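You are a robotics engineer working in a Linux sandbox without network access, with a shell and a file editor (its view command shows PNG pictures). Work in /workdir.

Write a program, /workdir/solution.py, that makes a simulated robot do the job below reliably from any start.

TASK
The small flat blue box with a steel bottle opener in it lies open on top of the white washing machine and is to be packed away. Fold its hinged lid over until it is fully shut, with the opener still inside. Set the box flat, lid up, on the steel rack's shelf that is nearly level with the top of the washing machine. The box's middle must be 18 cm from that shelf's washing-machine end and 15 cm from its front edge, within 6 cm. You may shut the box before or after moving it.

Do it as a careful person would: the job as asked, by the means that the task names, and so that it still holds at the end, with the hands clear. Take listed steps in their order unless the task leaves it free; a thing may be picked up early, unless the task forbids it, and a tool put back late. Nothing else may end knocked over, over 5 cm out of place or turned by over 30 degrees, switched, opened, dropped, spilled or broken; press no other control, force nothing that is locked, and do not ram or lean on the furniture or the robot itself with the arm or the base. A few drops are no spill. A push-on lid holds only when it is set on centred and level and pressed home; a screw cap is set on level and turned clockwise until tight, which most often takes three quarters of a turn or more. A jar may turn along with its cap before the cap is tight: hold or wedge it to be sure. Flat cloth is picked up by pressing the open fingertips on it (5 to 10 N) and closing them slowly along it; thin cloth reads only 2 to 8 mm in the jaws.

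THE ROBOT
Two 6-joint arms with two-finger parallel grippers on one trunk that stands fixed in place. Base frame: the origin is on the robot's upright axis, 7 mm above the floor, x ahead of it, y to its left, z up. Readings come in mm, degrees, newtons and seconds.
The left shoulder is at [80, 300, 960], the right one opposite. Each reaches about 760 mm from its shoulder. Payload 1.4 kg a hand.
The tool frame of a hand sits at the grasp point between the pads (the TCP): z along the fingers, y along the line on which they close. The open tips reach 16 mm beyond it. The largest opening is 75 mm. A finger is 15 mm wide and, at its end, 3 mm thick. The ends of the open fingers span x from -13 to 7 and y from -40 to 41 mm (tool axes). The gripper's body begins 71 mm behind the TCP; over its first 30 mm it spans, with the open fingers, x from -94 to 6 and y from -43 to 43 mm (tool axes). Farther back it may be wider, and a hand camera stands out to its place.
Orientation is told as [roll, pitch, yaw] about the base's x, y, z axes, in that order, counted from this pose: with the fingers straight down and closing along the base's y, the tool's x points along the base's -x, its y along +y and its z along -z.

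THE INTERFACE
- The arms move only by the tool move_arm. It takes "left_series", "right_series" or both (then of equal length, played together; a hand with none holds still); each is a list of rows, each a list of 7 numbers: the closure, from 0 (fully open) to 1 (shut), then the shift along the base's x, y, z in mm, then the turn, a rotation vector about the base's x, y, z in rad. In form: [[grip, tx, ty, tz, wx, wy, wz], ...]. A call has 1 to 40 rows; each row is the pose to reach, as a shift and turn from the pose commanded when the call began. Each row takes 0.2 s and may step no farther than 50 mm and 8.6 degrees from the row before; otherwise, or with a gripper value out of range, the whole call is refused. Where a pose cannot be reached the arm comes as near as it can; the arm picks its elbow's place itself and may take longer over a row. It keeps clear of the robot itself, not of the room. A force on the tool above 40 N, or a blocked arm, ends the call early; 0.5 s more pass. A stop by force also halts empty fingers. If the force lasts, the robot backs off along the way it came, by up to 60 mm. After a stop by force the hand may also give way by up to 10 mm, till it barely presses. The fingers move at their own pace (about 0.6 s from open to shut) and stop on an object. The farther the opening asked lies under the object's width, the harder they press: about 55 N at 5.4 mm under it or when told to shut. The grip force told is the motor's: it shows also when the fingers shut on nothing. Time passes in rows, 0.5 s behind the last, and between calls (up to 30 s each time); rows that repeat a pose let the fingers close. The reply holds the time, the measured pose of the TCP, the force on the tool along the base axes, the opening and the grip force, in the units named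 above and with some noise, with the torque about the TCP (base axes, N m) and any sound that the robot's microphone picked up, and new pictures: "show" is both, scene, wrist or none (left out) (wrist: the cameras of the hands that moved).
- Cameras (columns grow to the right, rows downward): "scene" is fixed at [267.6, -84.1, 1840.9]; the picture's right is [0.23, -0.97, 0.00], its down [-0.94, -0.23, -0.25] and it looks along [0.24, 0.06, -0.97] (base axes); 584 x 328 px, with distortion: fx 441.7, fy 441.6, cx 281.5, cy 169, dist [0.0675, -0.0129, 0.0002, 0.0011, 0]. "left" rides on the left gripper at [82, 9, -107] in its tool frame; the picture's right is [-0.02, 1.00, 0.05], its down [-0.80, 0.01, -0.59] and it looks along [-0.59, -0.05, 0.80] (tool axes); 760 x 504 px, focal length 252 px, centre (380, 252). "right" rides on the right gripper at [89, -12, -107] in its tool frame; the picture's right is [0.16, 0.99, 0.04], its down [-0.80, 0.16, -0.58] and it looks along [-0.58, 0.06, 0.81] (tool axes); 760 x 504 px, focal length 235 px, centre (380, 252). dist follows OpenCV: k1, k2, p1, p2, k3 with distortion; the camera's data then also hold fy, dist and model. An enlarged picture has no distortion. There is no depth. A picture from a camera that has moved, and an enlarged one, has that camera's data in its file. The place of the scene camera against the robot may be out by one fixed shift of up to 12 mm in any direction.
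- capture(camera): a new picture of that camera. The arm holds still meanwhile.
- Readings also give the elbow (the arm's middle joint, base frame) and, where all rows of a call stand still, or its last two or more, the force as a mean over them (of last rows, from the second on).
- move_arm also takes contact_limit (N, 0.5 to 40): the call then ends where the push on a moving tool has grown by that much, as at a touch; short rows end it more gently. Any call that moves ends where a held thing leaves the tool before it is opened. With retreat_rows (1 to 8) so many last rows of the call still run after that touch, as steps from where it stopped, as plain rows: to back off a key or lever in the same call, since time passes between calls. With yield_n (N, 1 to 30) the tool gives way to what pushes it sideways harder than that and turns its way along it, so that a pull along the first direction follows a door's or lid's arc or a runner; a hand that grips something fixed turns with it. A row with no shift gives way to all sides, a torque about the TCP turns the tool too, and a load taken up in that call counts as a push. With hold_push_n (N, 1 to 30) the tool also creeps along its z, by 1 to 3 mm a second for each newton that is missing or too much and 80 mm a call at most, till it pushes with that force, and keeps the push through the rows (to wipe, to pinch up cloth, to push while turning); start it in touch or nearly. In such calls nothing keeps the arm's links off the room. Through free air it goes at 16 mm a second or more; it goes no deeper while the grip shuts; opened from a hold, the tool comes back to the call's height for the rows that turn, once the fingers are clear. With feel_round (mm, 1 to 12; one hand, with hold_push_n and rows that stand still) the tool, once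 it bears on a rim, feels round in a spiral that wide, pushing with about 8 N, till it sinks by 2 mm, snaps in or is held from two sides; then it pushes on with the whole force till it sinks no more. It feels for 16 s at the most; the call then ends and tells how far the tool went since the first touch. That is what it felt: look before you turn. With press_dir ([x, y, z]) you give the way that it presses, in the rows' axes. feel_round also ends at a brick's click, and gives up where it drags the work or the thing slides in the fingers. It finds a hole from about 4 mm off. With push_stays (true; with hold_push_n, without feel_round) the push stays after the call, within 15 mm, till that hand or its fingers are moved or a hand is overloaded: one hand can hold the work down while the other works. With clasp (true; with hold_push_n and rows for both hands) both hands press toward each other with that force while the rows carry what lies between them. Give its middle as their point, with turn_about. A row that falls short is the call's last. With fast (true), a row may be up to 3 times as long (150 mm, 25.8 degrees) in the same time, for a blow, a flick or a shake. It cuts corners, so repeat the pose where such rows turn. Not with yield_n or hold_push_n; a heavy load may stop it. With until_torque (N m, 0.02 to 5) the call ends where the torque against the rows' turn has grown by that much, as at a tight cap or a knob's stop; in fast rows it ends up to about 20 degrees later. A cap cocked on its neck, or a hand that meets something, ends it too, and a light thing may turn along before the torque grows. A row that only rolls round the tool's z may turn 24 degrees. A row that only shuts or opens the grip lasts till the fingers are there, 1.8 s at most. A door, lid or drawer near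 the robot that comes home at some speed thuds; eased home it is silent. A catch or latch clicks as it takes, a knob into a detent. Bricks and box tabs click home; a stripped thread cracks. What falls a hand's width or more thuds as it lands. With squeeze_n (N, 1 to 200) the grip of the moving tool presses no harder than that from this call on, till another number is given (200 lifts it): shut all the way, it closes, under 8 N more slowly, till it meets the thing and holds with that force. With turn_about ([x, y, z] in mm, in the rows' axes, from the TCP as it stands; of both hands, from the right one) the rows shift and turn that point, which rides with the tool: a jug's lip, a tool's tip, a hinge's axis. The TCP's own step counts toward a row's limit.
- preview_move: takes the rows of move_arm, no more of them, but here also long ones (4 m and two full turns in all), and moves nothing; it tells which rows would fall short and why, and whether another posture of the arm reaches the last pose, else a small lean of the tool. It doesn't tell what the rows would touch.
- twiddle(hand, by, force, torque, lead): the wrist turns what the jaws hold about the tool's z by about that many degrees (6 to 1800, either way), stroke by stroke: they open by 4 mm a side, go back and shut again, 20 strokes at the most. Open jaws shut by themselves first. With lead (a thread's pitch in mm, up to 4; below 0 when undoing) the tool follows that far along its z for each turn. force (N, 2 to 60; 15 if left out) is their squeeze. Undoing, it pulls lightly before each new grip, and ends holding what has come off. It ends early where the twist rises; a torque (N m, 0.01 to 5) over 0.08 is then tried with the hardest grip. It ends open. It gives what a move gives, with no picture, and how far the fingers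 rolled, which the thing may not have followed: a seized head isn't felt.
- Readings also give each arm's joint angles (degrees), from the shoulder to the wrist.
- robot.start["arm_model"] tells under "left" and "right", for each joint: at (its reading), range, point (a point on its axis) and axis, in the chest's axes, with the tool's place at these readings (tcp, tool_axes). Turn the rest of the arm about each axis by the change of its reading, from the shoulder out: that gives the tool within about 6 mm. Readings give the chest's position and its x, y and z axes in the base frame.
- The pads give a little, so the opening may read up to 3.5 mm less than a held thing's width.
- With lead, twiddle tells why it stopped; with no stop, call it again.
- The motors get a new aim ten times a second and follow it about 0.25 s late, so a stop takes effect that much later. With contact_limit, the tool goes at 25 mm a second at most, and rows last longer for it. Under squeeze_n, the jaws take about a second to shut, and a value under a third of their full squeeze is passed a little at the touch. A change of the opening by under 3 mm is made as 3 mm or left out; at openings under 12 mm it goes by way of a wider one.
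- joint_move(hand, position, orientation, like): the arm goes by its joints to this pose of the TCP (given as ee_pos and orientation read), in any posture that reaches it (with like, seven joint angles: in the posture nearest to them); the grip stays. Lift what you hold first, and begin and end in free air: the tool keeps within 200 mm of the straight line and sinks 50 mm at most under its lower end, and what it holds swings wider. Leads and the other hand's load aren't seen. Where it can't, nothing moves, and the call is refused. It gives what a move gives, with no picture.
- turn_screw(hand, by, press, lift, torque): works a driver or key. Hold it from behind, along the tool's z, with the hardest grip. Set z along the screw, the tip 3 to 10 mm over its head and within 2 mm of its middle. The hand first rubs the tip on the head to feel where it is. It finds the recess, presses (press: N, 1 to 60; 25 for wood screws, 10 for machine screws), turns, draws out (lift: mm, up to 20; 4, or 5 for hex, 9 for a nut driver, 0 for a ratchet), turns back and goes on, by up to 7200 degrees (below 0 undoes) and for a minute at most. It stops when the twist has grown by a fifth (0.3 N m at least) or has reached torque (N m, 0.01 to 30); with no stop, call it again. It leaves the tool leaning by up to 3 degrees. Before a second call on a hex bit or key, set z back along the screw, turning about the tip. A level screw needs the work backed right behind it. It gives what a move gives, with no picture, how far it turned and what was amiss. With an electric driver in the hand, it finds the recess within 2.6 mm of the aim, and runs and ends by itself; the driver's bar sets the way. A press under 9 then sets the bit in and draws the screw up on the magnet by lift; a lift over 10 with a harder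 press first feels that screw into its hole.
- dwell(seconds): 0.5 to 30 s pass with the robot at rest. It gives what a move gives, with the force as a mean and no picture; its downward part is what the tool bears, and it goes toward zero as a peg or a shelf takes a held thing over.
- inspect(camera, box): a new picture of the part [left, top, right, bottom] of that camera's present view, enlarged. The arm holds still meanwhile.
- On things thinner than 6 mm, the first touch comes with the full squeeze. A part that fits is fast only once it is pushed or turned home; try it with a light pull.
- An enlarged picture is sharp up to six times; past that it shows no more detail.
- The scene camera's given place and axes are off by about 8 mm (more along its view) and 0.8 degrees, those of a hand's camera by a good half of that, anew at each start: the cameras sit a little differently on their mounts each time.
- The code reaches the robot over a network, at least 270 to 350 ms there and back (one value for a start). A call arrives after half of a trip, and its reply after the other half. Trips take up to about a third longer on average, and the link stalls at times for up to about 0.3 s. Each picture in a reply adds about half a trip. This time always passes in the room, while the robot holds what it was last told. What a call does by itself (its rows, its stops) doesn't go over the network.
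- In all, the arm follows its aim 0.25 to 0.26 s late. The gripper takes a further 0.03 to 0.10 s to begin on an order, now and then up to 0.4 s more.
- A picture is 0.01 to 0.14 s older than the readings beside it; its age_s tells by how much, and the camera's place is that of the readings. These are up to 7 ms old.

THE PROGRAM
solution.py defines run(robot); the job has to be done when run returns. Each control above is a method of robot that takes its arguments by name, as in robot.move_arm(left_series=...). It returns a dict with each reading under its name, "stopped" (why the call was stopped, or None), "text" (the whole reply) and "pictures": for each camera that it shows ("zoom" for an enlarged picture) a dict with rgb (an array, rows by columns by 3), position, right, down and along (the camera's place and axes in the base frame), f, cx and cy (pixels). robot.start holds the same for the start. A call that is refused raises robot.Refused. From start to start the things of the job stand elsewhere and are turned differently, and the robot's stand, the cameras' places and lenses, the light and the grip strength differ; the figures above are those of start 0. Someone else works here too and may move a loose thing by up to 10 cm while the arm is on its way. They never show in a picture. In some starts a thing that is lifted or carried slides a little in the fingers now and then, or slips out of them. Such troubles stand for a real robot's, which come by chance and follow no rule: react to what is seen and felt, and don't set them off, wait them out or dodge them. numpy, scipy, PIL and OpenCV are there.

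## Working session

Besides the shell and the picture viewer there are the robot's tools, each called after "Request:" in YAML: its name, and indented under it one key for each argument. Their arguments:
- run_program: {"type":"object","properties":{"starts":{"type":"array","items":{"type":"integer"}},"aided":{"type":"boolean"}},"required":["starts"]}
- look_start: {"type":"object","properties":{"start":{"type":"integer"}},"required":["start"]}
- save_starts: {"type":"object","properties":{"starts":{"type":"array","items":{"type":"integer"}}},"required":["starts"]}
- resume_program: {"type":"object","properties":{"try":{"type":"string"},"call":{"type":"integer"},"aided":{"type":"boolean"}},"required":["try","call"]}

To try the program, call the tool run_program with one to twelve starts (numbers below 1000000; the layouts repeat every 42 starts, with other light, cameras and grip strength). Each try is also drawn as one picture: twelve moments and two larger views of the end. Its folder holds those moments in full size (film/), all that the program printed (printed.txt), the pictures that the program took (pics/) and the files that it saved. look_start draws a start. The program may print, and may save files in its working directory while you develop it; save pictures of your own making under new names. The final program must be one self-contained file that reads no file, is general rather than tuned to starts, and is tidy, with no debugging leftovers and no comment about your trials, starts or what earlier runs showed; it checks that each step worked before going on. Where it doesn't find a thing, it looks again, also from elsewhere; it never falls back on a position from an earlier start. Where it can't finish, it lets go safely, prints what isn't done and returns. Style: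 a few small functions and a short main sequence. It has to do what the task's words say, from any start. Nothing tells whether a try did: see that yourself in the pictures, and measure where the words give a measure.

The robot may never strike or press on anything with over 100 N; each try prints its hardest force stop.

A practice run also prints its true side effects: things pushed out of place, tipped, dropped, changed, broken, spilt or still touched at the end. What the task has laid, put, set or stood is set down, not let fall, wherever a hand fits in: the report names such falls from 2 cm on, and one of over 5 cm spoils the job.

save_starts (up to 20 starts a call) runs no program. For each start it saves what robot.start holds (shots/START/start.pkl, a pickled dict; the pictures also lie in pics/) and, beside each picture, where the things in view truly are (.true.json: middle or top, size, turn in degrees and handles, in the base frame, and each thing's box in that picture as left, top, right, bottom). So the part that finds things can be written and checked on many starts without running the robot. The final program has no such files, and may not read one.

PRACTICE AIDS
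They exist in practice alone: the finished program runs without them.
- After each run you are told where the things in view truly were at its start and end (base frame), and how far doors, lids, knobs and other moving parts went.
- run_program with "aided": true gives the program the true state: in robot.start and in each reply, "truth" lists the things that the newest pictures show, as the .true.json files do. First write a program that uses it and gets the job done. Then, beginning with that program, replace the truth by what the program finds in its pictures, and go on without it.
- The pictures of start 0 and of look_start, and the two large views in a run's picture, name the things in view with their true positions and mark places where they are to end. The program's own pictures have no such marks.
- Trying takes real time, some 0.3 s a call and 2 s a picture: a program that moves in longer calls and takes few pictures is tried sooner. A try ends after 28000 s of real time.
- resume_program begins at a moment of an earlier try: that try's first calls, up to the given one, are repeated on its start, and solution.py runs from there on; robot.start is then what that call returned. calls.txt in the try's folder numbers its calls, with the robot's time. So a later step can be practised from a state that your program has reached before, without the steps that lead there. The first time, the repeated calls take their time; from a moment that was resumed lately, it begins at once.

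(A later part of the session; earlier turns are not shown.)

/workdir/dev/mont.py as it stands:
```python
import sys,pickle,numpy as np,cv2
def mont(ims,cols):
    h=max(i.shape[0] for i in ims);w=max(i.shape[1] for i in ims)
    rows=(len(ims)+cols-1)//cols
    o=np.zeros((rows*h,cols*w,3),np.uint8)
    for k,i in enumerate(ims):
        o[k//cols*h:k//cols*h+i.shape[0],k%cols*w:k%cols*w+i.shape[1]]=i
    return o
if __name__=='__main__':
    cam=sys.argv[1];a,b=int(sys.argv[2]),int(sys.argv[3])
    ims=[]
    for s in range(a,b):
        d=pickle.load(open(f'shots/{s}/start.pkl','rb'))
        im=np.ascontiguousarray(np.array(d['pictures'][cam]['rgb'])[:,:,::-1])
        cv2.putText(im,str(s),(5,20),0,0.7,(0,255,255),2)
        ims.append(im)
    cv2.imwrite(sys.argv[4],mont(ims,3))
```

```bash
cd /workdir; cat > dev/tr.py <<'E'
import json,sys,pickle,glob,numpy as np
def truth(s):
    T={}
    for c in ['scene','left','right']:
        for t in json.load(open(f'/workdir/shots/{s}/pics/000_{c}.true.json'))['things']: T[t['name']]=t
    return T
def start(s): return pickle.load(open(f'/workdir/shots/{s}/start.pkl','rb'))
if __name__=='__main__':
  names=set()
  for s in sorted(int(p.split('/')[1]) for p in glob.glob('shots/*')):
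    T=truth(s);names|=set(T)
    b=T['lunch box'];l=T['lunch box lid']
    d=start(s)
    dl=T.get('washing machine program dial',{})
    if not dl: print(s,'no dial',b['centre'],b['yaw']);continue
    a=np.arctan2(dl['axis'][1],dl['axis'][0]);R=np.array([[np.cos(a),np.sin(a),0],[-np.sin(a),np.cos(a),0],[0,0,1]])
    f=lambda p:(R@(np.array(p)-dl['pivot'])).round().astype(int).tolist()
    print(s,np.int_(b['centre']),int(b['size'][0]),int(b['yaw']),'lid',int(l['now']),'room',round(np.degrees(a)),'box',f(b['centre']),round((b['yaw']-np.degrees(a)+180)%360-180),'rob',f([0,0,0]),'ee',int(d['left_ee_pos'][0]),int(d['right_ee_pos'][0]),'gl',f(T['glasses case']['centre'])[:2] if 'glasses case' in T else '')
  print(names)
  print([t for t in truth(9).values() if 'centre' not in t])
E
python3 dev/tr.py
```

```text
0 [ 574 -211  864] 204 25 lid 75 room 2 box [151, 174, 95] 23 rob [-416, 402, -769] ee 397 397 gl [265, -173]
1 [544 274 873] 227 -6 lid 105 room 43 box [171, 141, 97] -49 rob [-413, 316, -776] ee 186 397 gl 
2 [ 595 -302  871] 223 -144 lid 75 room -5 box [240, 153, 96] -139 rob [-378, 406, -775] ee 398 399 gl 
3 [ 714 -164  875] 217 152 lid 75 room -5 box [236, 142, 96] 157 rob [-488, 249, -779] ee 398 398 gl 
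4 [ 597 -207  862] 207 -76 lid 75 room 2 box [105, 130, 94] -78 rob [-486, 355, -768] ee 397 396 gl 
5 [ 489 -258  876] 215 -124 lid 72 room -4 box [152, 96, 96] -120 rob [-354, 319, -780] ee 398 307 gl 
6 [566 249 870] 208 -129 lid 75 room 51 box [146, 109, 95] 180 rob [-403, 393, -775] ee 187 394 gl 
7 [ 589 -210  880] 195 49 lid 75 room -2 box [139, 111, 94] 51 rob [-456, 303, -786] ee 397 307 gl 
8 [ 558 -117  879] 227 95 lid 105 room 6 box [143, 135, 96] 89 rob [-399, 313, -783] ee 396 304 gl 
9 [ 466 -265  870] 198 -99 lid 75 room -5 box [101, 152, 94] -94 rob [-384, 379, -776] ee 398 306 gl 
10 [658 -82 877] 204 4 lid 71 room 4 box [251, 150, 95] 0 rob [-400, 278, -782] ee 397 394 gl 
11 [ 569 -259  875] 215 -151 lid 75 room -2 box [150, 88, 96] -149 rob [-429, 324, -779] ee 397 305 gl [207, -173]
12 [573 222 865] 208 -109 lid 75 room 47 box [209, 136, 95] -156 rob [-344, 404, -770] ee 379 396 gl 
13 [ 471 -290  867] 220 -154 lid 75 room -5 box [140, 109, 96] -149 rob [-355, 356, -771] ee 395 304 gl 
14 [497  12 868] 215 157 lid 71 room 3 box [225, 138, 95] 154 rob [-272, 151, -773] ee 397 397 gl [287, -207]
15 [ 599 -190  868] 222 -112 lid 75 room -1 box [221, 145, 96] -111 rob [-380, 329, -772] ee 396 397 gl 
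16 [609 152 865] 196 11 lid 72 room 40 box [163, 107, 94] -29 rob [-402, 380, -771] ee 379 397 gl 
17 [ 576 -271  872] 224 -148 lid 105 room -5 box [198, 138, 97] -143 rob [-398, 362, -775] ee 398 398 gl [314, -209]
18 [ 525 -149  862] 199 90 lid 75 room 3 box [95, 162, 94] 87 rob [-420, 342, -768] ee 396 303 gl 
19 [ 578 -214  868] 199 91 lid 75 room 5 box [67, 127, 94] 86 rob [-492, 386, -774] ee 399 305 gl 
20 [ 462 -207  872] 224 -28 lid 105 room 4 box [103, 95, 97] -32 rob [-344, 334, -775] ee 397 305 gl 
21 [ 636 -180  867] 206 -37 lid 75 room -5 box [224, 171, 95] -32 rob [-424, 300, -772] ee 396 397 gl [226, -202]
22 [623 -61 864] 220 -50 lid 75 room 1 box [170, 124, 96] -51 rob [-452, 192, -768] ee 396 397 gl 
23 [ 595 -195  868] 213 87 lid 75 room 6 box [145, 95, 95] 81 rob [-424, 354, -773] ee 397 307 gl 
24 [ 497 -284  878] 224 9 lid 105 room -5 box [119, 162, 97] 14 rob [-399, 406, -781] ee 396 305 gl 
25 [ 499 -181  871] 209 144 lid 75 room 5 box [103, 142, 95] 139 rob [-378, 367, -776] ee 396 305 gl [311, -140]
26 [ 606 -106  878] 210 126 lid 75 room -3 box [122, 178, 95] 129 rob [-490, 247, -783] ee 393 396 gl 
27 [ 581 -119  865] 221 116 lid 75 room 6 box [138, 169, 97] 110 rob [-426, 351, -768] ee 397 397 gl 
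28 [ 566 -128  875] 208 20 lid 75 room 7 box [117, 153, 95] 13 rob [-429, 348, -780] ee 397 397 gl 
29 [ 498 -166  864] 212 -68 lid 75 room 6 box [80, 140, 95] -74 rob [-397, 360, -769] ee 396 397 gl [265, -219]
30 [ 476 -265  870] 203 60 lid 75 room 0 box [109, 125, 94] 60 rob [-367, 390, -776] ee 400 377 gl [365, -185]
31 [ 602 -127  868] 200 7 lid 75 room 6 box [193, 186, 94] 1 rob [-393, 372, -774] ee 397 393 gl [246, -172]
32 [ 478 -117  864] 207 179 lid 75 room 3 box [194, 136, 94] 176 rob [-276, 281, -770] ee 398 397 gl [429, -201]
33 [ 493 -249  879] 200 40 lid 71 room -3 box [164, 156, 94] 43 rob [-343, 375, -785] ee 396 379 gl [240, -150]
34 [ 541 -133  876] 210 -50 lid 75 room 6 box [239, 168, 95] -56 rob [-284, 360, -781] ee 399 398 gl [348, -196]
35 [ 697 -193  867] 207 128 lid 75 room -3 box [193, 155, 94] 131 rob [-514, 306, -773] ee 397 397 gl 
36 [ 497 -186  868] 226 126 lid 105 room 6 box [190, 131, 97] 120 rob [-286, 365, -771] ee 397 375 gl [308, -168]
37 [ 545 -250  864] 196 74 lid 75 room 2 box [193, 84, 94] 72 rob [-342, 356, -770] ee 393 305 gl [287, -189]
38 [528 267 871] 197 5 lid 75 room 48 box [125, 140, 94] -43 rob [-426, 355, -777] ee 186 396 gl 
39 [ 593 -248  870] 197 131 lid 75 room 6 box [203, 139, 94] 125 rob [-363, 444, -776] ee 397 306 gl 
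40 [ 565 -177  861] 203 96 lid 75 room 7 box [167, 150, 94] 89 rob [-372, 394, -767] ee 397 307 gl 
41 [519 237 860] 195 132 lid 75 room 50 box [108, 113, 93] 82 rob [-408, 357, -767] ee 296 396 gl 
42 [ 574 -211  864] 204 25 lid 75 room 2 box [151, 174, 95] 23 rob [-416, 402, -769] ee 396 397 gl [265, -173]
43 [544 274 873] 227 -6 lid 105 room 43 box [171, 141, 97] -49 rob [-413, 316, -776] ee 187 397 gl 
44 [ 595 -302  871] 223 -144 lid 75 room -5 box [240, 153, 96] -139 rob [-378, 406, -775] ee 398 399 gl 
45 [ 714 -164  875] 217 152 lid 75 room -5 box [236, 142, 96] 157 rob [-488, 249, -779] ee 398 397 gl 
46 [ 597 -207  862] 207 -76 lid 75 room 2 box [105, 130, 94] -78 rob [-486, 355, -768] ee 397 396 gl 
47 [ 489 -258  876] 215 -124 lid 72 room -4 box [152, 96, 96] -120 rob [-354, 319, -780] ee 398 306 gl 
48 [566 249 870] 208 -129 lid 75 room 51 box [146, 109, 95] 180 rob [-403, 393, -775] ee 186 394 gl 
49 [ 589 -210  880] 195 49 lid 75 room -2 box [139, 111, 94] 51 rob [-456, 303, -786] ee 396 307 gl 
50 [ 558 -117  879] 227 95 lid 105 room 6 box [143, 135, 96] 89 rob [-399, 313, -783] ee 396 302 gl 
51 [ 466 -265  870] 198 -99 lid 75 room -5 box [101, 152, 94] -94 rob [-384, 379, -776] ee 398 306 gl 
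52 [658 -82 877] 204 4 lid 71 room 4 box [251, 150, 95] 0 rob [-400, 278, -782] ee 397 393 gl 
53 [ 569 -259  875] 215 -151 lid 75 room -2 box [150, 88, 96] -149 rob [-429, 324, -779] ee 396 305 gl [207, -173]
54 [573 222 865] 208 -109 lid 75 room 47 box [209, 136, 95] -156 rob [-344, 404, -770] ee 377 396 gl 
55 [ 471 -290  867] 220 -154 lid 75 room -5 box [140, 109, 96] -149 rob [-355, 356, -771] ee 396 304 gl 
56 [497  12 868] 215 157 lid 71 room 3 box [225, 138, 95] 154 rob [-272, 151, -773] ee 396 397 gl [287, -207]
57 [ 599 -190  868] 222 -112 lid 75 room -1 box [221, 145, 96] -111 rob [-380, 329, -772] ee 397 397 gl 
58 [609 152 865] 196 11 lid 72 room 40 box [163, 107, 94] -29 rob [-402, 380, -771] ee 379 397 gl 
59 [ 576 -271  872] 224 -148 lid 105 room -5 box [198, 138, 97] -143 rob [-398, 362, -775] ee 398 398 gl [314, -209]
{'tumble dryer water tank', 'hire rack lower shelf', 'glasses case', 'washing machine start button', 'washing machine program dial', 'lunch box', 'washing machine power button', 'washing machine door', 'lunch box lid', 'washing machine soap drawer', 'bottle opener', 'blue hot box upper catch'}
[{'name': 'hire rack lower shelf', 'top': [768.0, 877.0, 780.0], 'size': [1840.0, 460.0], 'yaw': -95.0}]
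```

```bash
cd /workdir; python3 dev/mont.py scene 20 32 dev/m1.png; python3 dev/mont.py scene 32 47 dev/m2.png; cd dev; python3 -c "
from tr import *
for s in range(60):
    T=truth(s)
    if 'hire rack lower shelf' in T:
        dl=T['washing machine program dial'];a=np.arctan2(dl['axis'][1],dl['axis'][0]);R=np.array([[np.cos(a),np.sin(a),0],[-np.sin(a),np.cos(a),0],[0,0,1]])
        print(s,T['hire rack lower shelf'],R@(np.array(T['hire rack lower shelf']['top'])-dl['pivot']))
for s in range(60):
    p=start(s)['pictures']; c=p['scene']
    print(s,c['position'],c['along'],c['f'],c['rgb'].shape,c.get('model'),c.get('dist'),p['left']['f'],p['right']['f'],p['left']['rgb'].shape, p['left'].get('dist'))
"
```

```text
9 {'name': 'hire rack lower shelf', 'top': [768.0, 877.0, 780.0], 'size': [1840.0, 460.0], 'yaw': -95.0} [ 311.20572996 1314.00190017    4.        ]
17 {'name': 'hire rack lower shelf', 'top': [777.0, 894.0, 779.0], 'size': [1840.0, 460.0], 'yaw': -95.0} [ 305.06534784 1315.51705939    4.        ]
24 {'name': 'hire rack lower shelf', 'top': [778.0, 849.0, 785.0], 'size': [1840.0, 460.0], 'yaw': -95.0} [ 309.2120994  1313.84240972    4.        ]
26 {'name': 'hire rack lower shelf', 'top': [855.0, 1019.0, 787.0], 'size': [1840.0, 460.0], 'yaw': -93.0} [ 302.75552963 1315.49423765    4.        ]
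44 {'name': 'hire rack lower shelf', 'top': [751.0, 852.0, 779.0], 'size': [1840.0, 460.0], 'yaw': -95.0} [ 303.07171729 1315.35756895    4.        ]
59 {'name': 'hire rack lower shelf', 'top': [777.0, 894.0, 779.0], 'size': [1840.0, 460.0], 'yaw': -95.0} [ 305.06534784 1315.51705939    4.        ]
0 [ 267.6  -84.1 1840.9] [ 0.2389  0.0573 -0.9694] 441.7 (328, 584, 3) radial [ 0.0675 -0.0129  0.0002  0.0011  0.    ] 252.2 235.0 (504, 760, 3) None
1 [ 136.3   83.  2008.5] [ 0.3443  0.0718 -0.9361] 441.7 (328, 584, 3) radial [ 0.0872 -0.029  -0.0015 -0.0005  0.    ] 258.6 244.1 (504, 760, 3) None
2 [  53.3   -5.9 1496.9] [ 0.7322 -0.043  -0.6797] 276.9 (328, 584, 3) radial [0.0442 0.0001 0.002  0.001  0.    ] 260.4 260.4 (504, 760, 3) None
3 [ 505.9 -153.6 1902.4] [ 0.1     0.119  -0.9878] 433.0 (328, 584, 3) radial [ 0.1    -0.0255  0.001  -0.0006  0.    ] 238.1 280.7 (504, 760, 3) None
4 [ 754.4 -394.6 2141.2] [-0.1541  0.2031 -0.9669] 437.3 (328, 584, 3) radial [ 0.0992 -0.0173 -0.0007  0.0006  0.    ] 232.4 286.2 (504, 760, 3) None
5 [ 442.9 -330.6 2244. ] [-0.0482  0.1875 -0.9811] 437.3 (328, 584, 3) radial [ 0.07   -0.0283  0.0001  0.0009  0.    ] 250.5 257.8 (504, 760, 3) None
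6 [ 567.4  -76.6 1931.4] [-0.1583  0.4182 -0.8945] 441.7 (328, 584, 3) radial [ 0.0801 -0.0253 -0.0011  0.0009  0.    ] 244.4 245.1 (504, 760, 3) None
7 [ 287.3  -47.9 1864. ] [ 0.2332  0.0363 -0.9718] 455.1 (328, 584, 3) radial [ 0.1    -0.0079 -0.0005 -0.0023  0.    ] 287.4 264.8 (504, 760, 3) None
8 [ 615.4 -344.8 2176.6] [-0.1512  0.2701 -0.9509] 441.7 (328, 584, 3) radial [ 0.1    -0.0182 -0.0007 -0.0019  0.    ] 286.3 253.8 (504, 760, 3) None
9 [ 551.2 -305.  2199.4] [-0.1631  0.0663 -0.9844] 437.3 (328, 584, 3) radial [ 0.1    -0.0324  0.0015 -0.0002  0.    ] 246.8 244.5 (504, 760, 3) None
10 [ 450.1 -101.8 1874.9] [ 0.0588  0.1426 -0.988 ] 441.7 (328, 584, 3) radial [ 0.0716 -0.0175 -0.0005 -0.0011  0.    ] 263.7 276.5 (504, 760, 3) None
11 [ 509.3 -332.2 2235.8] [-0.035   0.1955 -0.9801] 437.3 (328, 584, 3) radial [ 0.0933 -0.0283  0.0012 -0.0016  0.    ] 285.7 248.7 (504, 760, 3) None
12 [ 467.6  -99.1 2302.9] [-0.0547  0.2777 -0.9591] 437.3 (328, 584, 3) radial [ 0.0624 -0.0024  0.0005  0.0001  0.    ] 283.0 245.8 (504, 760, 3) None
13 [ 333.4 -466.3 2202.5] [ 0.0789  0.288  -0.9544] 446.1 (328, 584, 3) radial [ 0.0686 -0.0082 -0.0007  0.0017  0.    ] 264.8 229.6 (504, 760, 3) None
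14 [ 285.7   -4.1 1892.2] [ 0.136  -0.0594 -0.9889] 446.1 (328, 584, 3) radial [ 0.1    -0.021   0.     -0.0001  0.    ] 251.2 268.7 (504, 760, 3) None
15 [ 177.   -13.7 1839.4] [ 0.4008  0.02   -0.916 ] 450.5 (328, 584, 3) radial [ 0.0454 -0.0163  0.0011 -0.0003  0.    ] 255.3 235.0 (504, 760, 3) None
16 [ -62.   350.5 2218.5] [ 0.317  -0.1713 -0.9328] 433.0 (328, 584, 3) radial [ 0.0775 -0.023   0.0012 -0.0007  0.    ] 231.8 230.5 (504, 760, 3) None
17 [ 390.1 -235.3 1900.8] [ 0.1272  0.1422 -0.9816] 446.1 (328, 584, 3) radial [ 0.1    -0.009  -0.0005 -0.0008  0.    ] 243.5 279.3 (504, 760, 3) None
18 [ 201.9  204.1 1787.2] [ 0.2804 -0.2819 -0.9176] 401.7 (328, 584, 3) radial [ 0.0774 -0.0249 -0.001   0.0008  0.    ] 259.6 261.0 (504, 760, 3) None
19 [ 299.2 -225.  2183.4] [ 0.1631  0.1505 -0.9751] 446.1 (328, 584, 3) radial [ 0.0713 -0.0109  0.0009  0.0022  0.    ] 237.5 271.5 (504, 760, 3) None
20 [ 192.9 -139.6 1881.4] [ 0.1641  0.0958 -0.9818] 433.0 (328, 584, 3) radial [ 0.1    -0.0387  0.0005  0.001   0.    ] 251.4 278.8 (504, 760, 3) None
21 [ 292.4   50.1 1828.3] [ 0.2911 -0.1483 -0.9451] 405.3 (328, 584, 3) radial [ 0.1    -0.052   0.0006  0.0005  0.    ] 276.8 264.6 (504, 760, 3) None
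22 [ 546.9 -228.  1853.7] [-0.0666  0.2786 -0.9581] 415.5 (328, 584, 3) radial [ 0.0941 -0.0169 -0.0006  0.0004  0.    ] 257.2 227.7 (504, 760, 3) None
23 [ 487.8 -158.8 1879.2] [-0.0563  0.1424 -0.9882] 345.7 (328, 584, 3) radial [ 0.0809 -0.0327  0.0005 -0.0004  0.    ] 274.0 288.7 (504, 760, 3) None
24 [ 441.4 -327.3 1873.6] [-0.0393  0.2274 -0.973 ] 374.4 (328, 584, 3) radial [ 0.0934 -0.022  -0.0014 -0.0018  0.    ] 256.2 239.2 (504, 760, 3) None
25 [ 177.4 -154.6 1837.9] [ 0.2228  0.1238 -0.967 ] 433.0 (328, 584, 3) radial [ 0.1    -0.0165 -0.0008 -0.0005  0.    ] 246.4 248.2 (504, 760, 3) None
26 [ 506.3 -108.6 1874. ] [-0.0413  0.1287 -0.9908] 385.0 (328, 584, 3) radial [ 0.0464 -0.0205 -0.0019  0.0007  0.    ] 247.6 250.7 (504, 760, 3) None
27 [ 315.5  -89.2 1836. ] [ 0.1464  0.0938 -0.9848] 455.1 (328, 584, 3) radial [ 0.0808 -0.0234 -0.0006  0.0018  0.    ] 228.3 240.1 (504, 760, 3) None
28 [ 512.6 -120.  1851. ] [-0.0781  0.1422 -0.9867] 380.6 (328, 584, 3) radial [ 0.1    -0.011  -0.0008 -0.0019  0.    ] 237.0 258.5 (504, 760, 3) None
29 [ 657.  -359.2 2135. ] [-0.1574  0.2031 -0.9664] 433.0 (328, 584, 3) radial [ 0.0472 -0.0026  0.0009  0.0004  0.    ] 242.3 273.1 (504, 760, 3) None
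30 [ 233.4 -165.  1876.7] [ 0.1723  0.0828 -0.9816] 446.1 (328, 584, 3) radial [ 0.097  -0.0159 -0.0006 -0.0016  0.    ] 264.3 270.9 (504, 760, 3) None
31 [ 499.7 -122.7 1849.8] [-0.0047  0.1587 -0.9873] 459.6 (328, 584, 3) radial [ 0.0589 -0.0189 -0.0002 -0.0003  0.    ] 234.0 256.7 (504, 760, 3) None
32 [ 345.  -248.7 1789.9] [ 0.0417  0.3392 -0.9398] 441.7 (328, 584, 3) radial [ 0.1    -0.0515 -0.001  -0.0005  0.    ] 284.6 263.8 (504, 760, 3) None
33 [ 375.3 -353.9 1835. ] [ 0.0364  0.3015 -0.9528] 432.8 (328, 584, 3) radial [ 0.1    -0.0193  0.0001  0.0003  0.    ] 243.3 267.3 (504, 760, 3) None
34 [ 296.6 -520.9 1670.3] [ 0.1646  0.5436 -0.8231] 408.1 (328, 584, 3) radial [ 0.0889 -0.0261 -0.001   0.0024  0.    ] 284.8 229.8 (504, 760, 3) None
35 [ 579.8 -244.7 1862.4] [ 0.013   0.2179 -0.9759] 437.3 (328, 584, 3) radial [ 0.0476 -0.0142 -0.0002  0.0002  0.    ] 238.9 269.4 (504, 760, 3) None
36 [ 140.7 -200.9 1839.5] [ 0.2689  0.1972 -0.9428] 428.7 (328, 584, 3) radial [ 0.1    -0.0321 -0.001  -0.0013  0.    ] 258.5 266.8 (504, 760, 3) None
37 [ 209.  -152.  1849.6] [ 0.1956  0.1019 -0.9754] 437.3 (328, 584, 3) radial [ 0.0881 -0.0182  0.0006 -0.001   0.    ] 276.5 259.0 (504, 760, 3) None
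38 [ 363.   371.2 1990.6] [ 0.132  -0.2604 -0.9564] 455.1 (328, 584, 3) radial [ 0.0595 -0.0016 -0.0024 -0.0001  0.    ] 251.6 245.2 (504, 760, 3) None
39 [ 205.1 -131.3 1862.1] [ 0.2755  0.0772 -0.9582] 428.7 (328, 584, 3) radial [ 0.1    -0.008  -0.001  -0.0012  0.    ] 255.5 229.6 (504, 760, 3) None
40 [ 337.9    5.9 1853.1] [ 0.1578 -0.0025 -0.9875] 455.1 (328, 584, 3) radial [ 0.0832 -0.0271 -0.0013  0.0011  0.    ] 278.7 284.8 (504, 760, 3) None
41 [ 216.6  136.8 1968.6] [ 0.1131 -0.0045 -0.9936] 426.1 (328, 584, 3) radial [ 0.0833 -0.0043 -0.001   0.0006  0.    ] 251.3 279.3 (504, 760, 3) None
42 [ 467.8  -67.7 1876. ] [-0.0026  0.0182 -0.9998] 455.1 (328, 584, 3) radial [ 0.1    -0.0206  0.0012  0.0008  0.    ] 265.2 240.5 (504, 760, 3) None
43 [ 218.7   79.9 2025.6] [ 0.2456  0.0815 -0.9659] 433.0 (328, 584, 3) radial [ 0.1    -0.0273  0.0009 -0.0007  0.    ] 250.8 240.0 (504, 760, 3) None
44 [ 242.    37.1 1883. ] [ 0.2926 -0.1044 -0.9505] 450.5 (328, 584, 3) radial [ 0.0494 -0.0156  0.0003 -0.      0.    ] 257.9 251.4 (504, 760, 3) None
45 [ 245.5  -56.8 2212.6] [ 0.2494  0.0538 -0.9669] 446.1 (328, 584, 3) radial [ 0.0502 -0.0069  0.0003 -0.0001  0.    ] 284.5 261.0 (504, 760, 3) None
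46 [ 748.8 -240.9 2183.1] [-0.1686  0.1406 -0.9756] 450.5 (328, 584, 3) radial [ 0.1    -0.0382 -0.0007  0.0011  0.    ] 260.1 285.3 (504, 760, 3) None
47 [ 424.1 -327.5 1881.8] [-0.0544  0.2445 -0.9681] 342.8 (328, 584, 3) radial [ 0.081  -0.0062 -0.0009 -0.0002  0.    ] 251.9 258.3 (504, 760, 3) None
48 [ 486.2   71.9 1980.1] [-0.0507  0.2431 -0.9687] 433.0 (328, 584, 3) radial [ 0.0775 -0.0142 -0.0007  0.0004  0.    ] 275.7 254.5 (504, 760, 3) None
49 [ 226.3 -115.5 1840.4] [ 0.2422  0.08   -0.9669] 441.7 (328, 584, 3) radial [ 0.0512 -0.0102  0.001   0.0001  0.    ] 283.6 255.9 (504, 760, 3) None
50 [ 517.  -172.2 1872.6] [-0.12    0.1829 -0.9758] 371.6 (328, 584, 3) radial [ 0.0703 -0.012   0.0013  0.0014  0.    ] 284.8 246.8 (504, 760, 3) None
51 [ 526.9 -346.  2192.3] [-0.073   0.1159 -0.9906] 437.3 (328, 584, 3) radial [ 0.1    -0.0266 -0.0024 -0.0012  0.    ] 267.3 236.0 (504, 760, 3) None
52 [ 266.9   34.1 1837.7] [ 0.3314 -0.0199 -0.9433] 446.1 (328, 584, 3) radial [ 0.0597 -0.0164 -0.0032  0.0012  0.    ] 243.7 233.4 (504, 760, 3) None
53 [ 524.3 -400.  2215.1] [-0.0457  0.2447 -0.9685] 455.1 (328, 584, 3) radial [ 0.0654 -0.0201  0.0003  0.0003  0.    ] 287.3 250.8 (504, 760, 3) None
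54 [ 561.9  125.8 2317.7] [-0.1702  0.0743 -0.9826] 433.0 (328, 584, 3) radial [ 0.1    -0.0199 -0.0004  0.0004  0.    ] 256.9 277.9 (504, 760, 3) None
55 [ 437.1 -246.8 1906.8] [-0.0559  0.1403 -0.9885] 353.7 (328, 584, 3) radial [ 0.1    -0.0244  0.0011  0.0015  0.    ] 251.8 255.4 (504, 760, 3) None
56 [ 348.2  -55.4 1896.8] [ 0.0589  0.0275 -0.9979] 441.7 (328, 584, 3) radial [ 0.0686 -0.0114 -0.0007 -0.0007  0.    ] 283.8 230.3 (504, 760, 3) None
57 [ 266.1  140.5 1856.4] [ 0.2636 -0.2298 -0.9369] 333.0 (328, 584, 3) radial [ 0.059  -0.0124  0.0012  0.0006  0.    ] 273.8 240.9 (504, 760, 3) None
58 [ 229.7  273.4 1945. ] [ 0.1011 -0.2105 -0.9723] 301.9 (328, 584, 3) radial [ 0.0485 -0.0283 -0.0008  0.001   0.    ] 268.6 240.8 (504, 760, 3) None
59 [ 186.4   -7.8 1864.1] [ 0.4008 -0.051  -0.9147] 437.3 (328, 584, 3) radial [ 0.0527 -0.0235  0.0006  0.0015  0.    ] 228.0 255.3 (504, 760, 3) None
```

View /workdir/dev/m1.png

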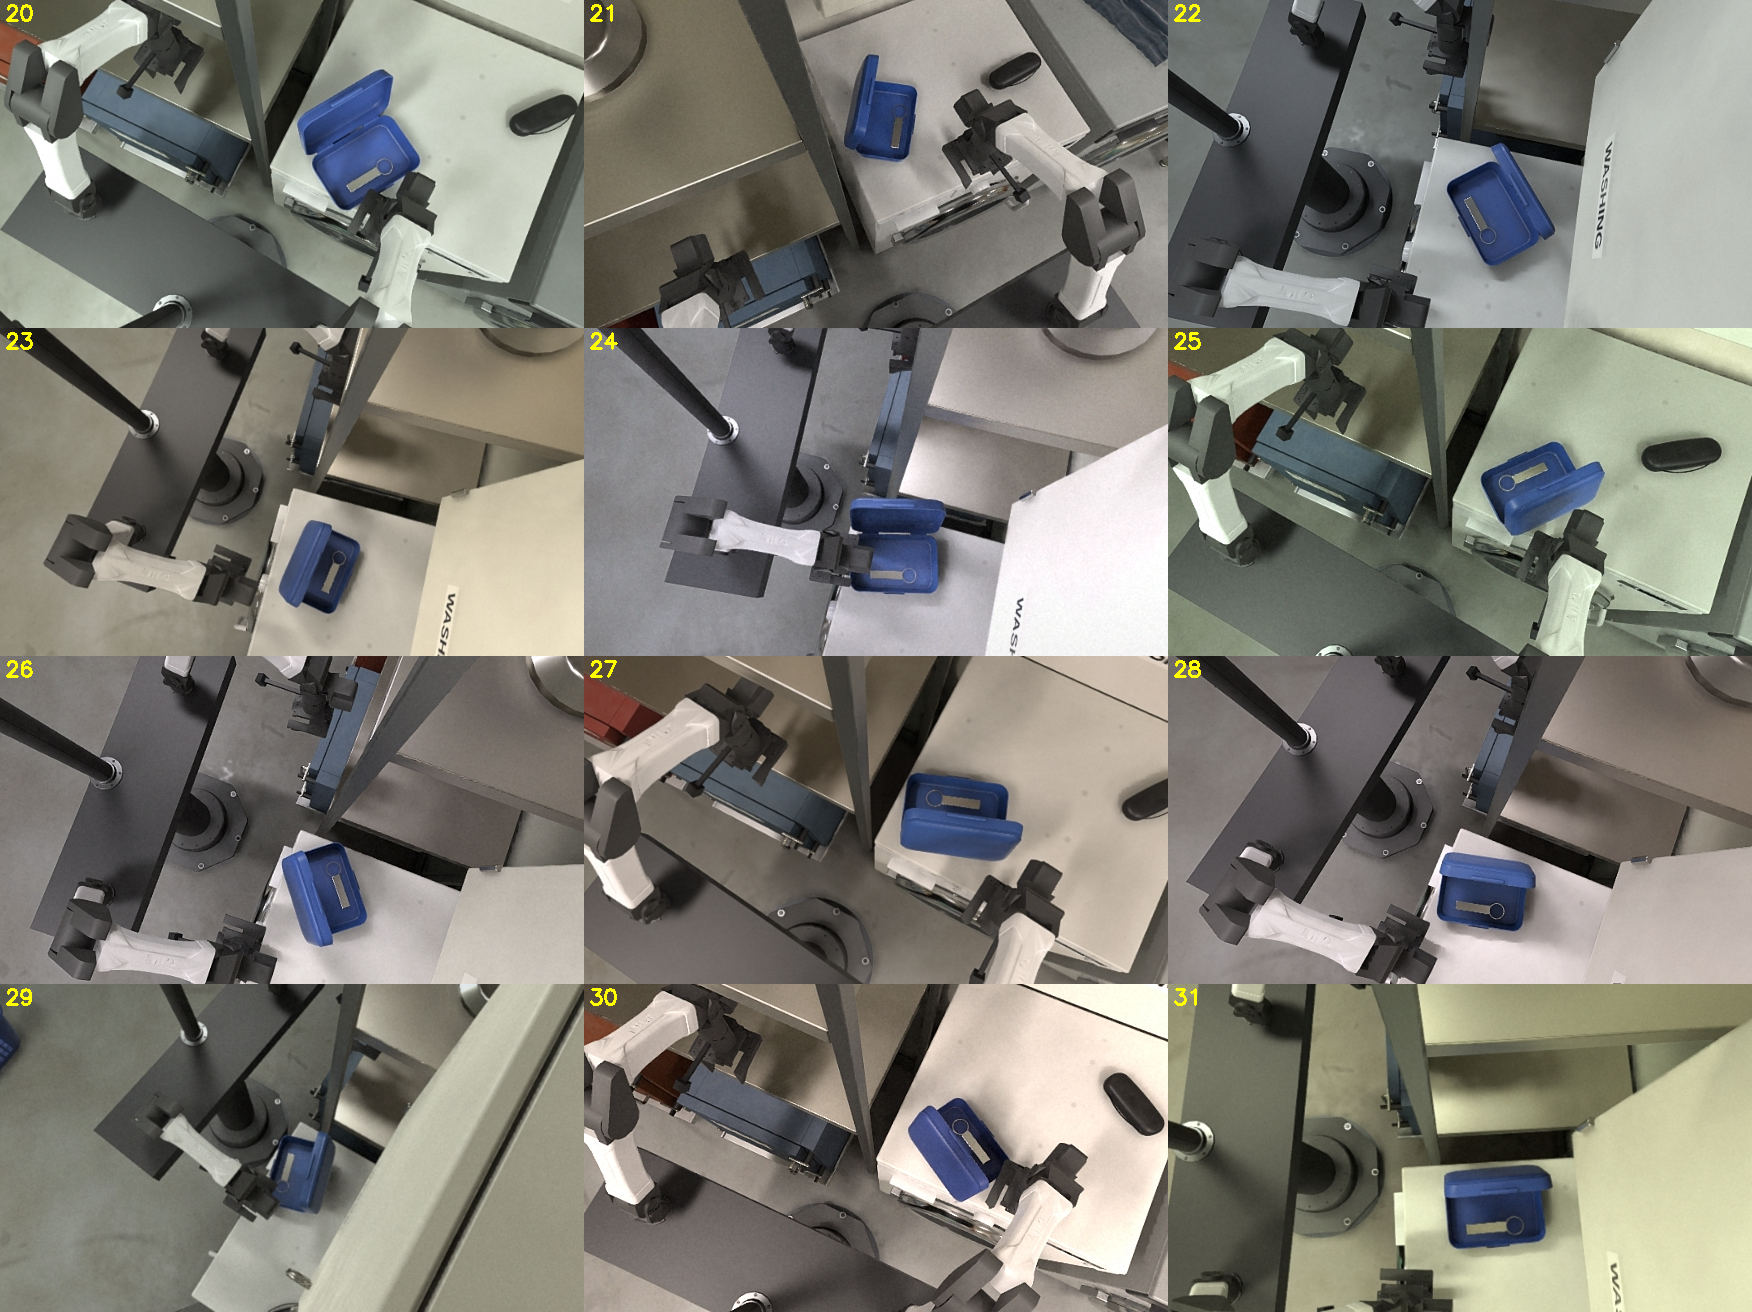

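View /workdir/dev/m2.png

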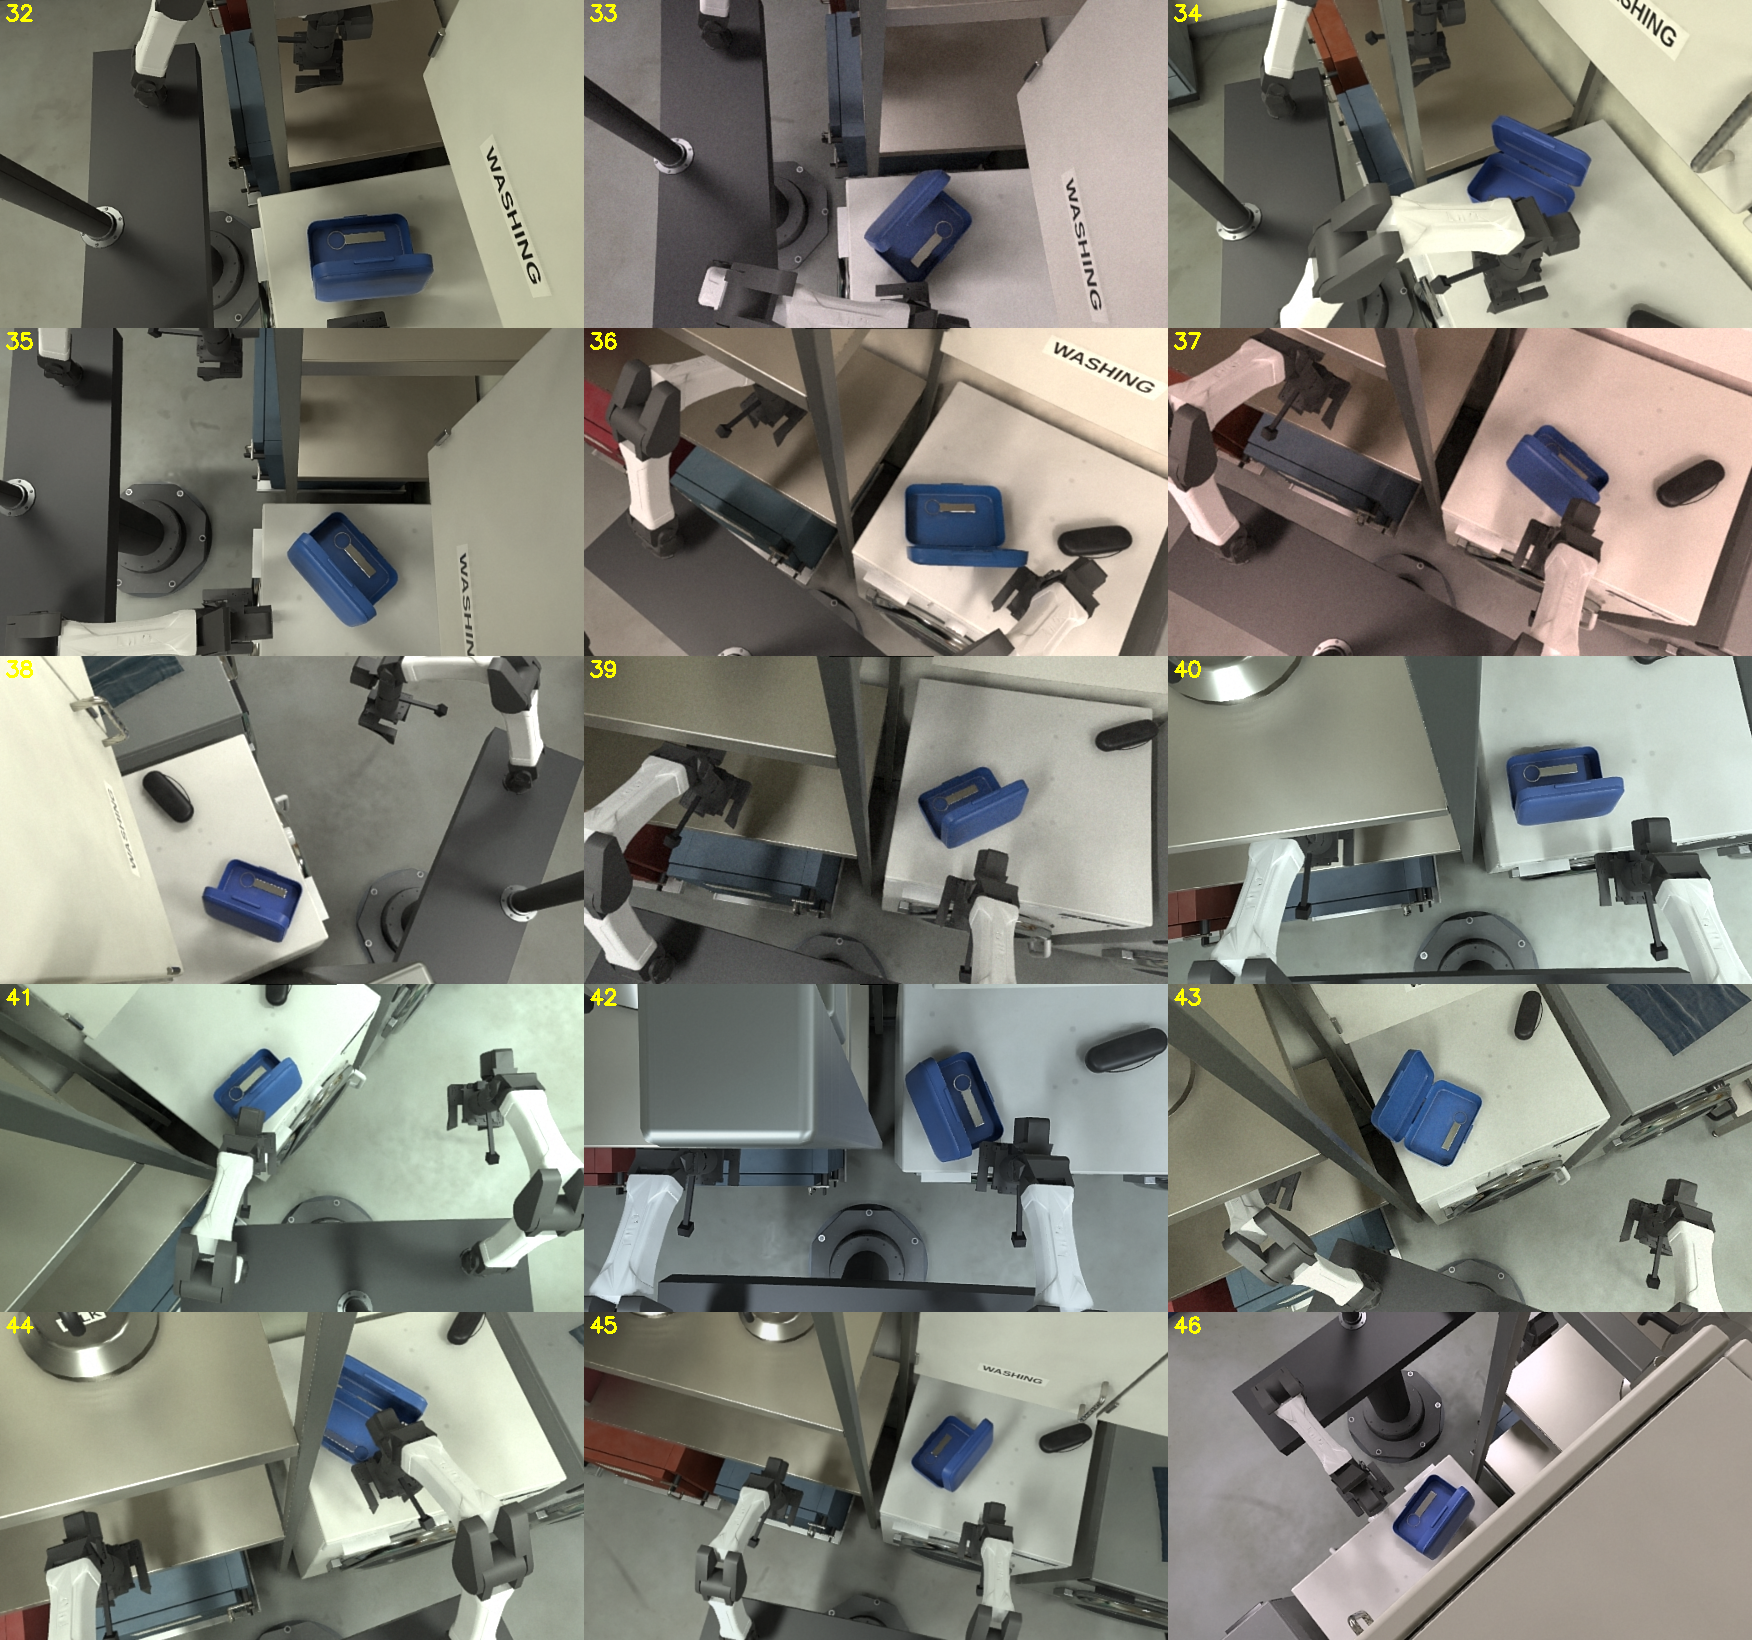

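```bash
cd /workdir; cat > solution.py <<'E'
import numpy as np, pickle
def run(robot):
    T={t['name']:t for t in robot.start['truth']} if isinstance(robot.start['truth'],list) else None
    print(type(robot.start['truth']), str(robot.start['truth'])[:600])
    c=robot.start['pictures']['scene']
    p=np.array(T['lunch box']['centre'])+[0,0,50]-c['position']
    u=c['cx']+c['f']*p@c['right']/(p@c['along']);v=c['cy']+c['f']*p@c['down']/(p@c['along'])
    r=robot.inspect(camera='scene',box=[int(u-75),int(v-75),int(u+75),int(v+75)])
    print(r['text']); print({k:(v if k!='rgb' else v.shape) for k,v in r['pictures']['zoom'].items()}, list(r))
    r=robot.inspect(camera='scene',box=[0,0,584,328])
    print({k:(v if k!='rgb' else v.shape) for k,v in r['pictures']['zoom'].items()})
    r=robot.inspect(camera='scene',box=[0,0,292,328])
    print({k:(v if k!='rgb' else v.shape) for k,v in r['pictures']['zoom'].items()})
    r=robot.preview_move(right_series=[[0,0,0,100,0,0,0],[0,500,0,100,0,0,0]])
    print({k:v for k,v in r.items() if k!='truth'})
    r=robot.move_arm(right_series=[[0,-10*i,0,20*i,0,0,0] for i in range(1,6)])
    print({k:v for k,v in r.items() if k!='truth'})
E
```

```text
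(no output)
```

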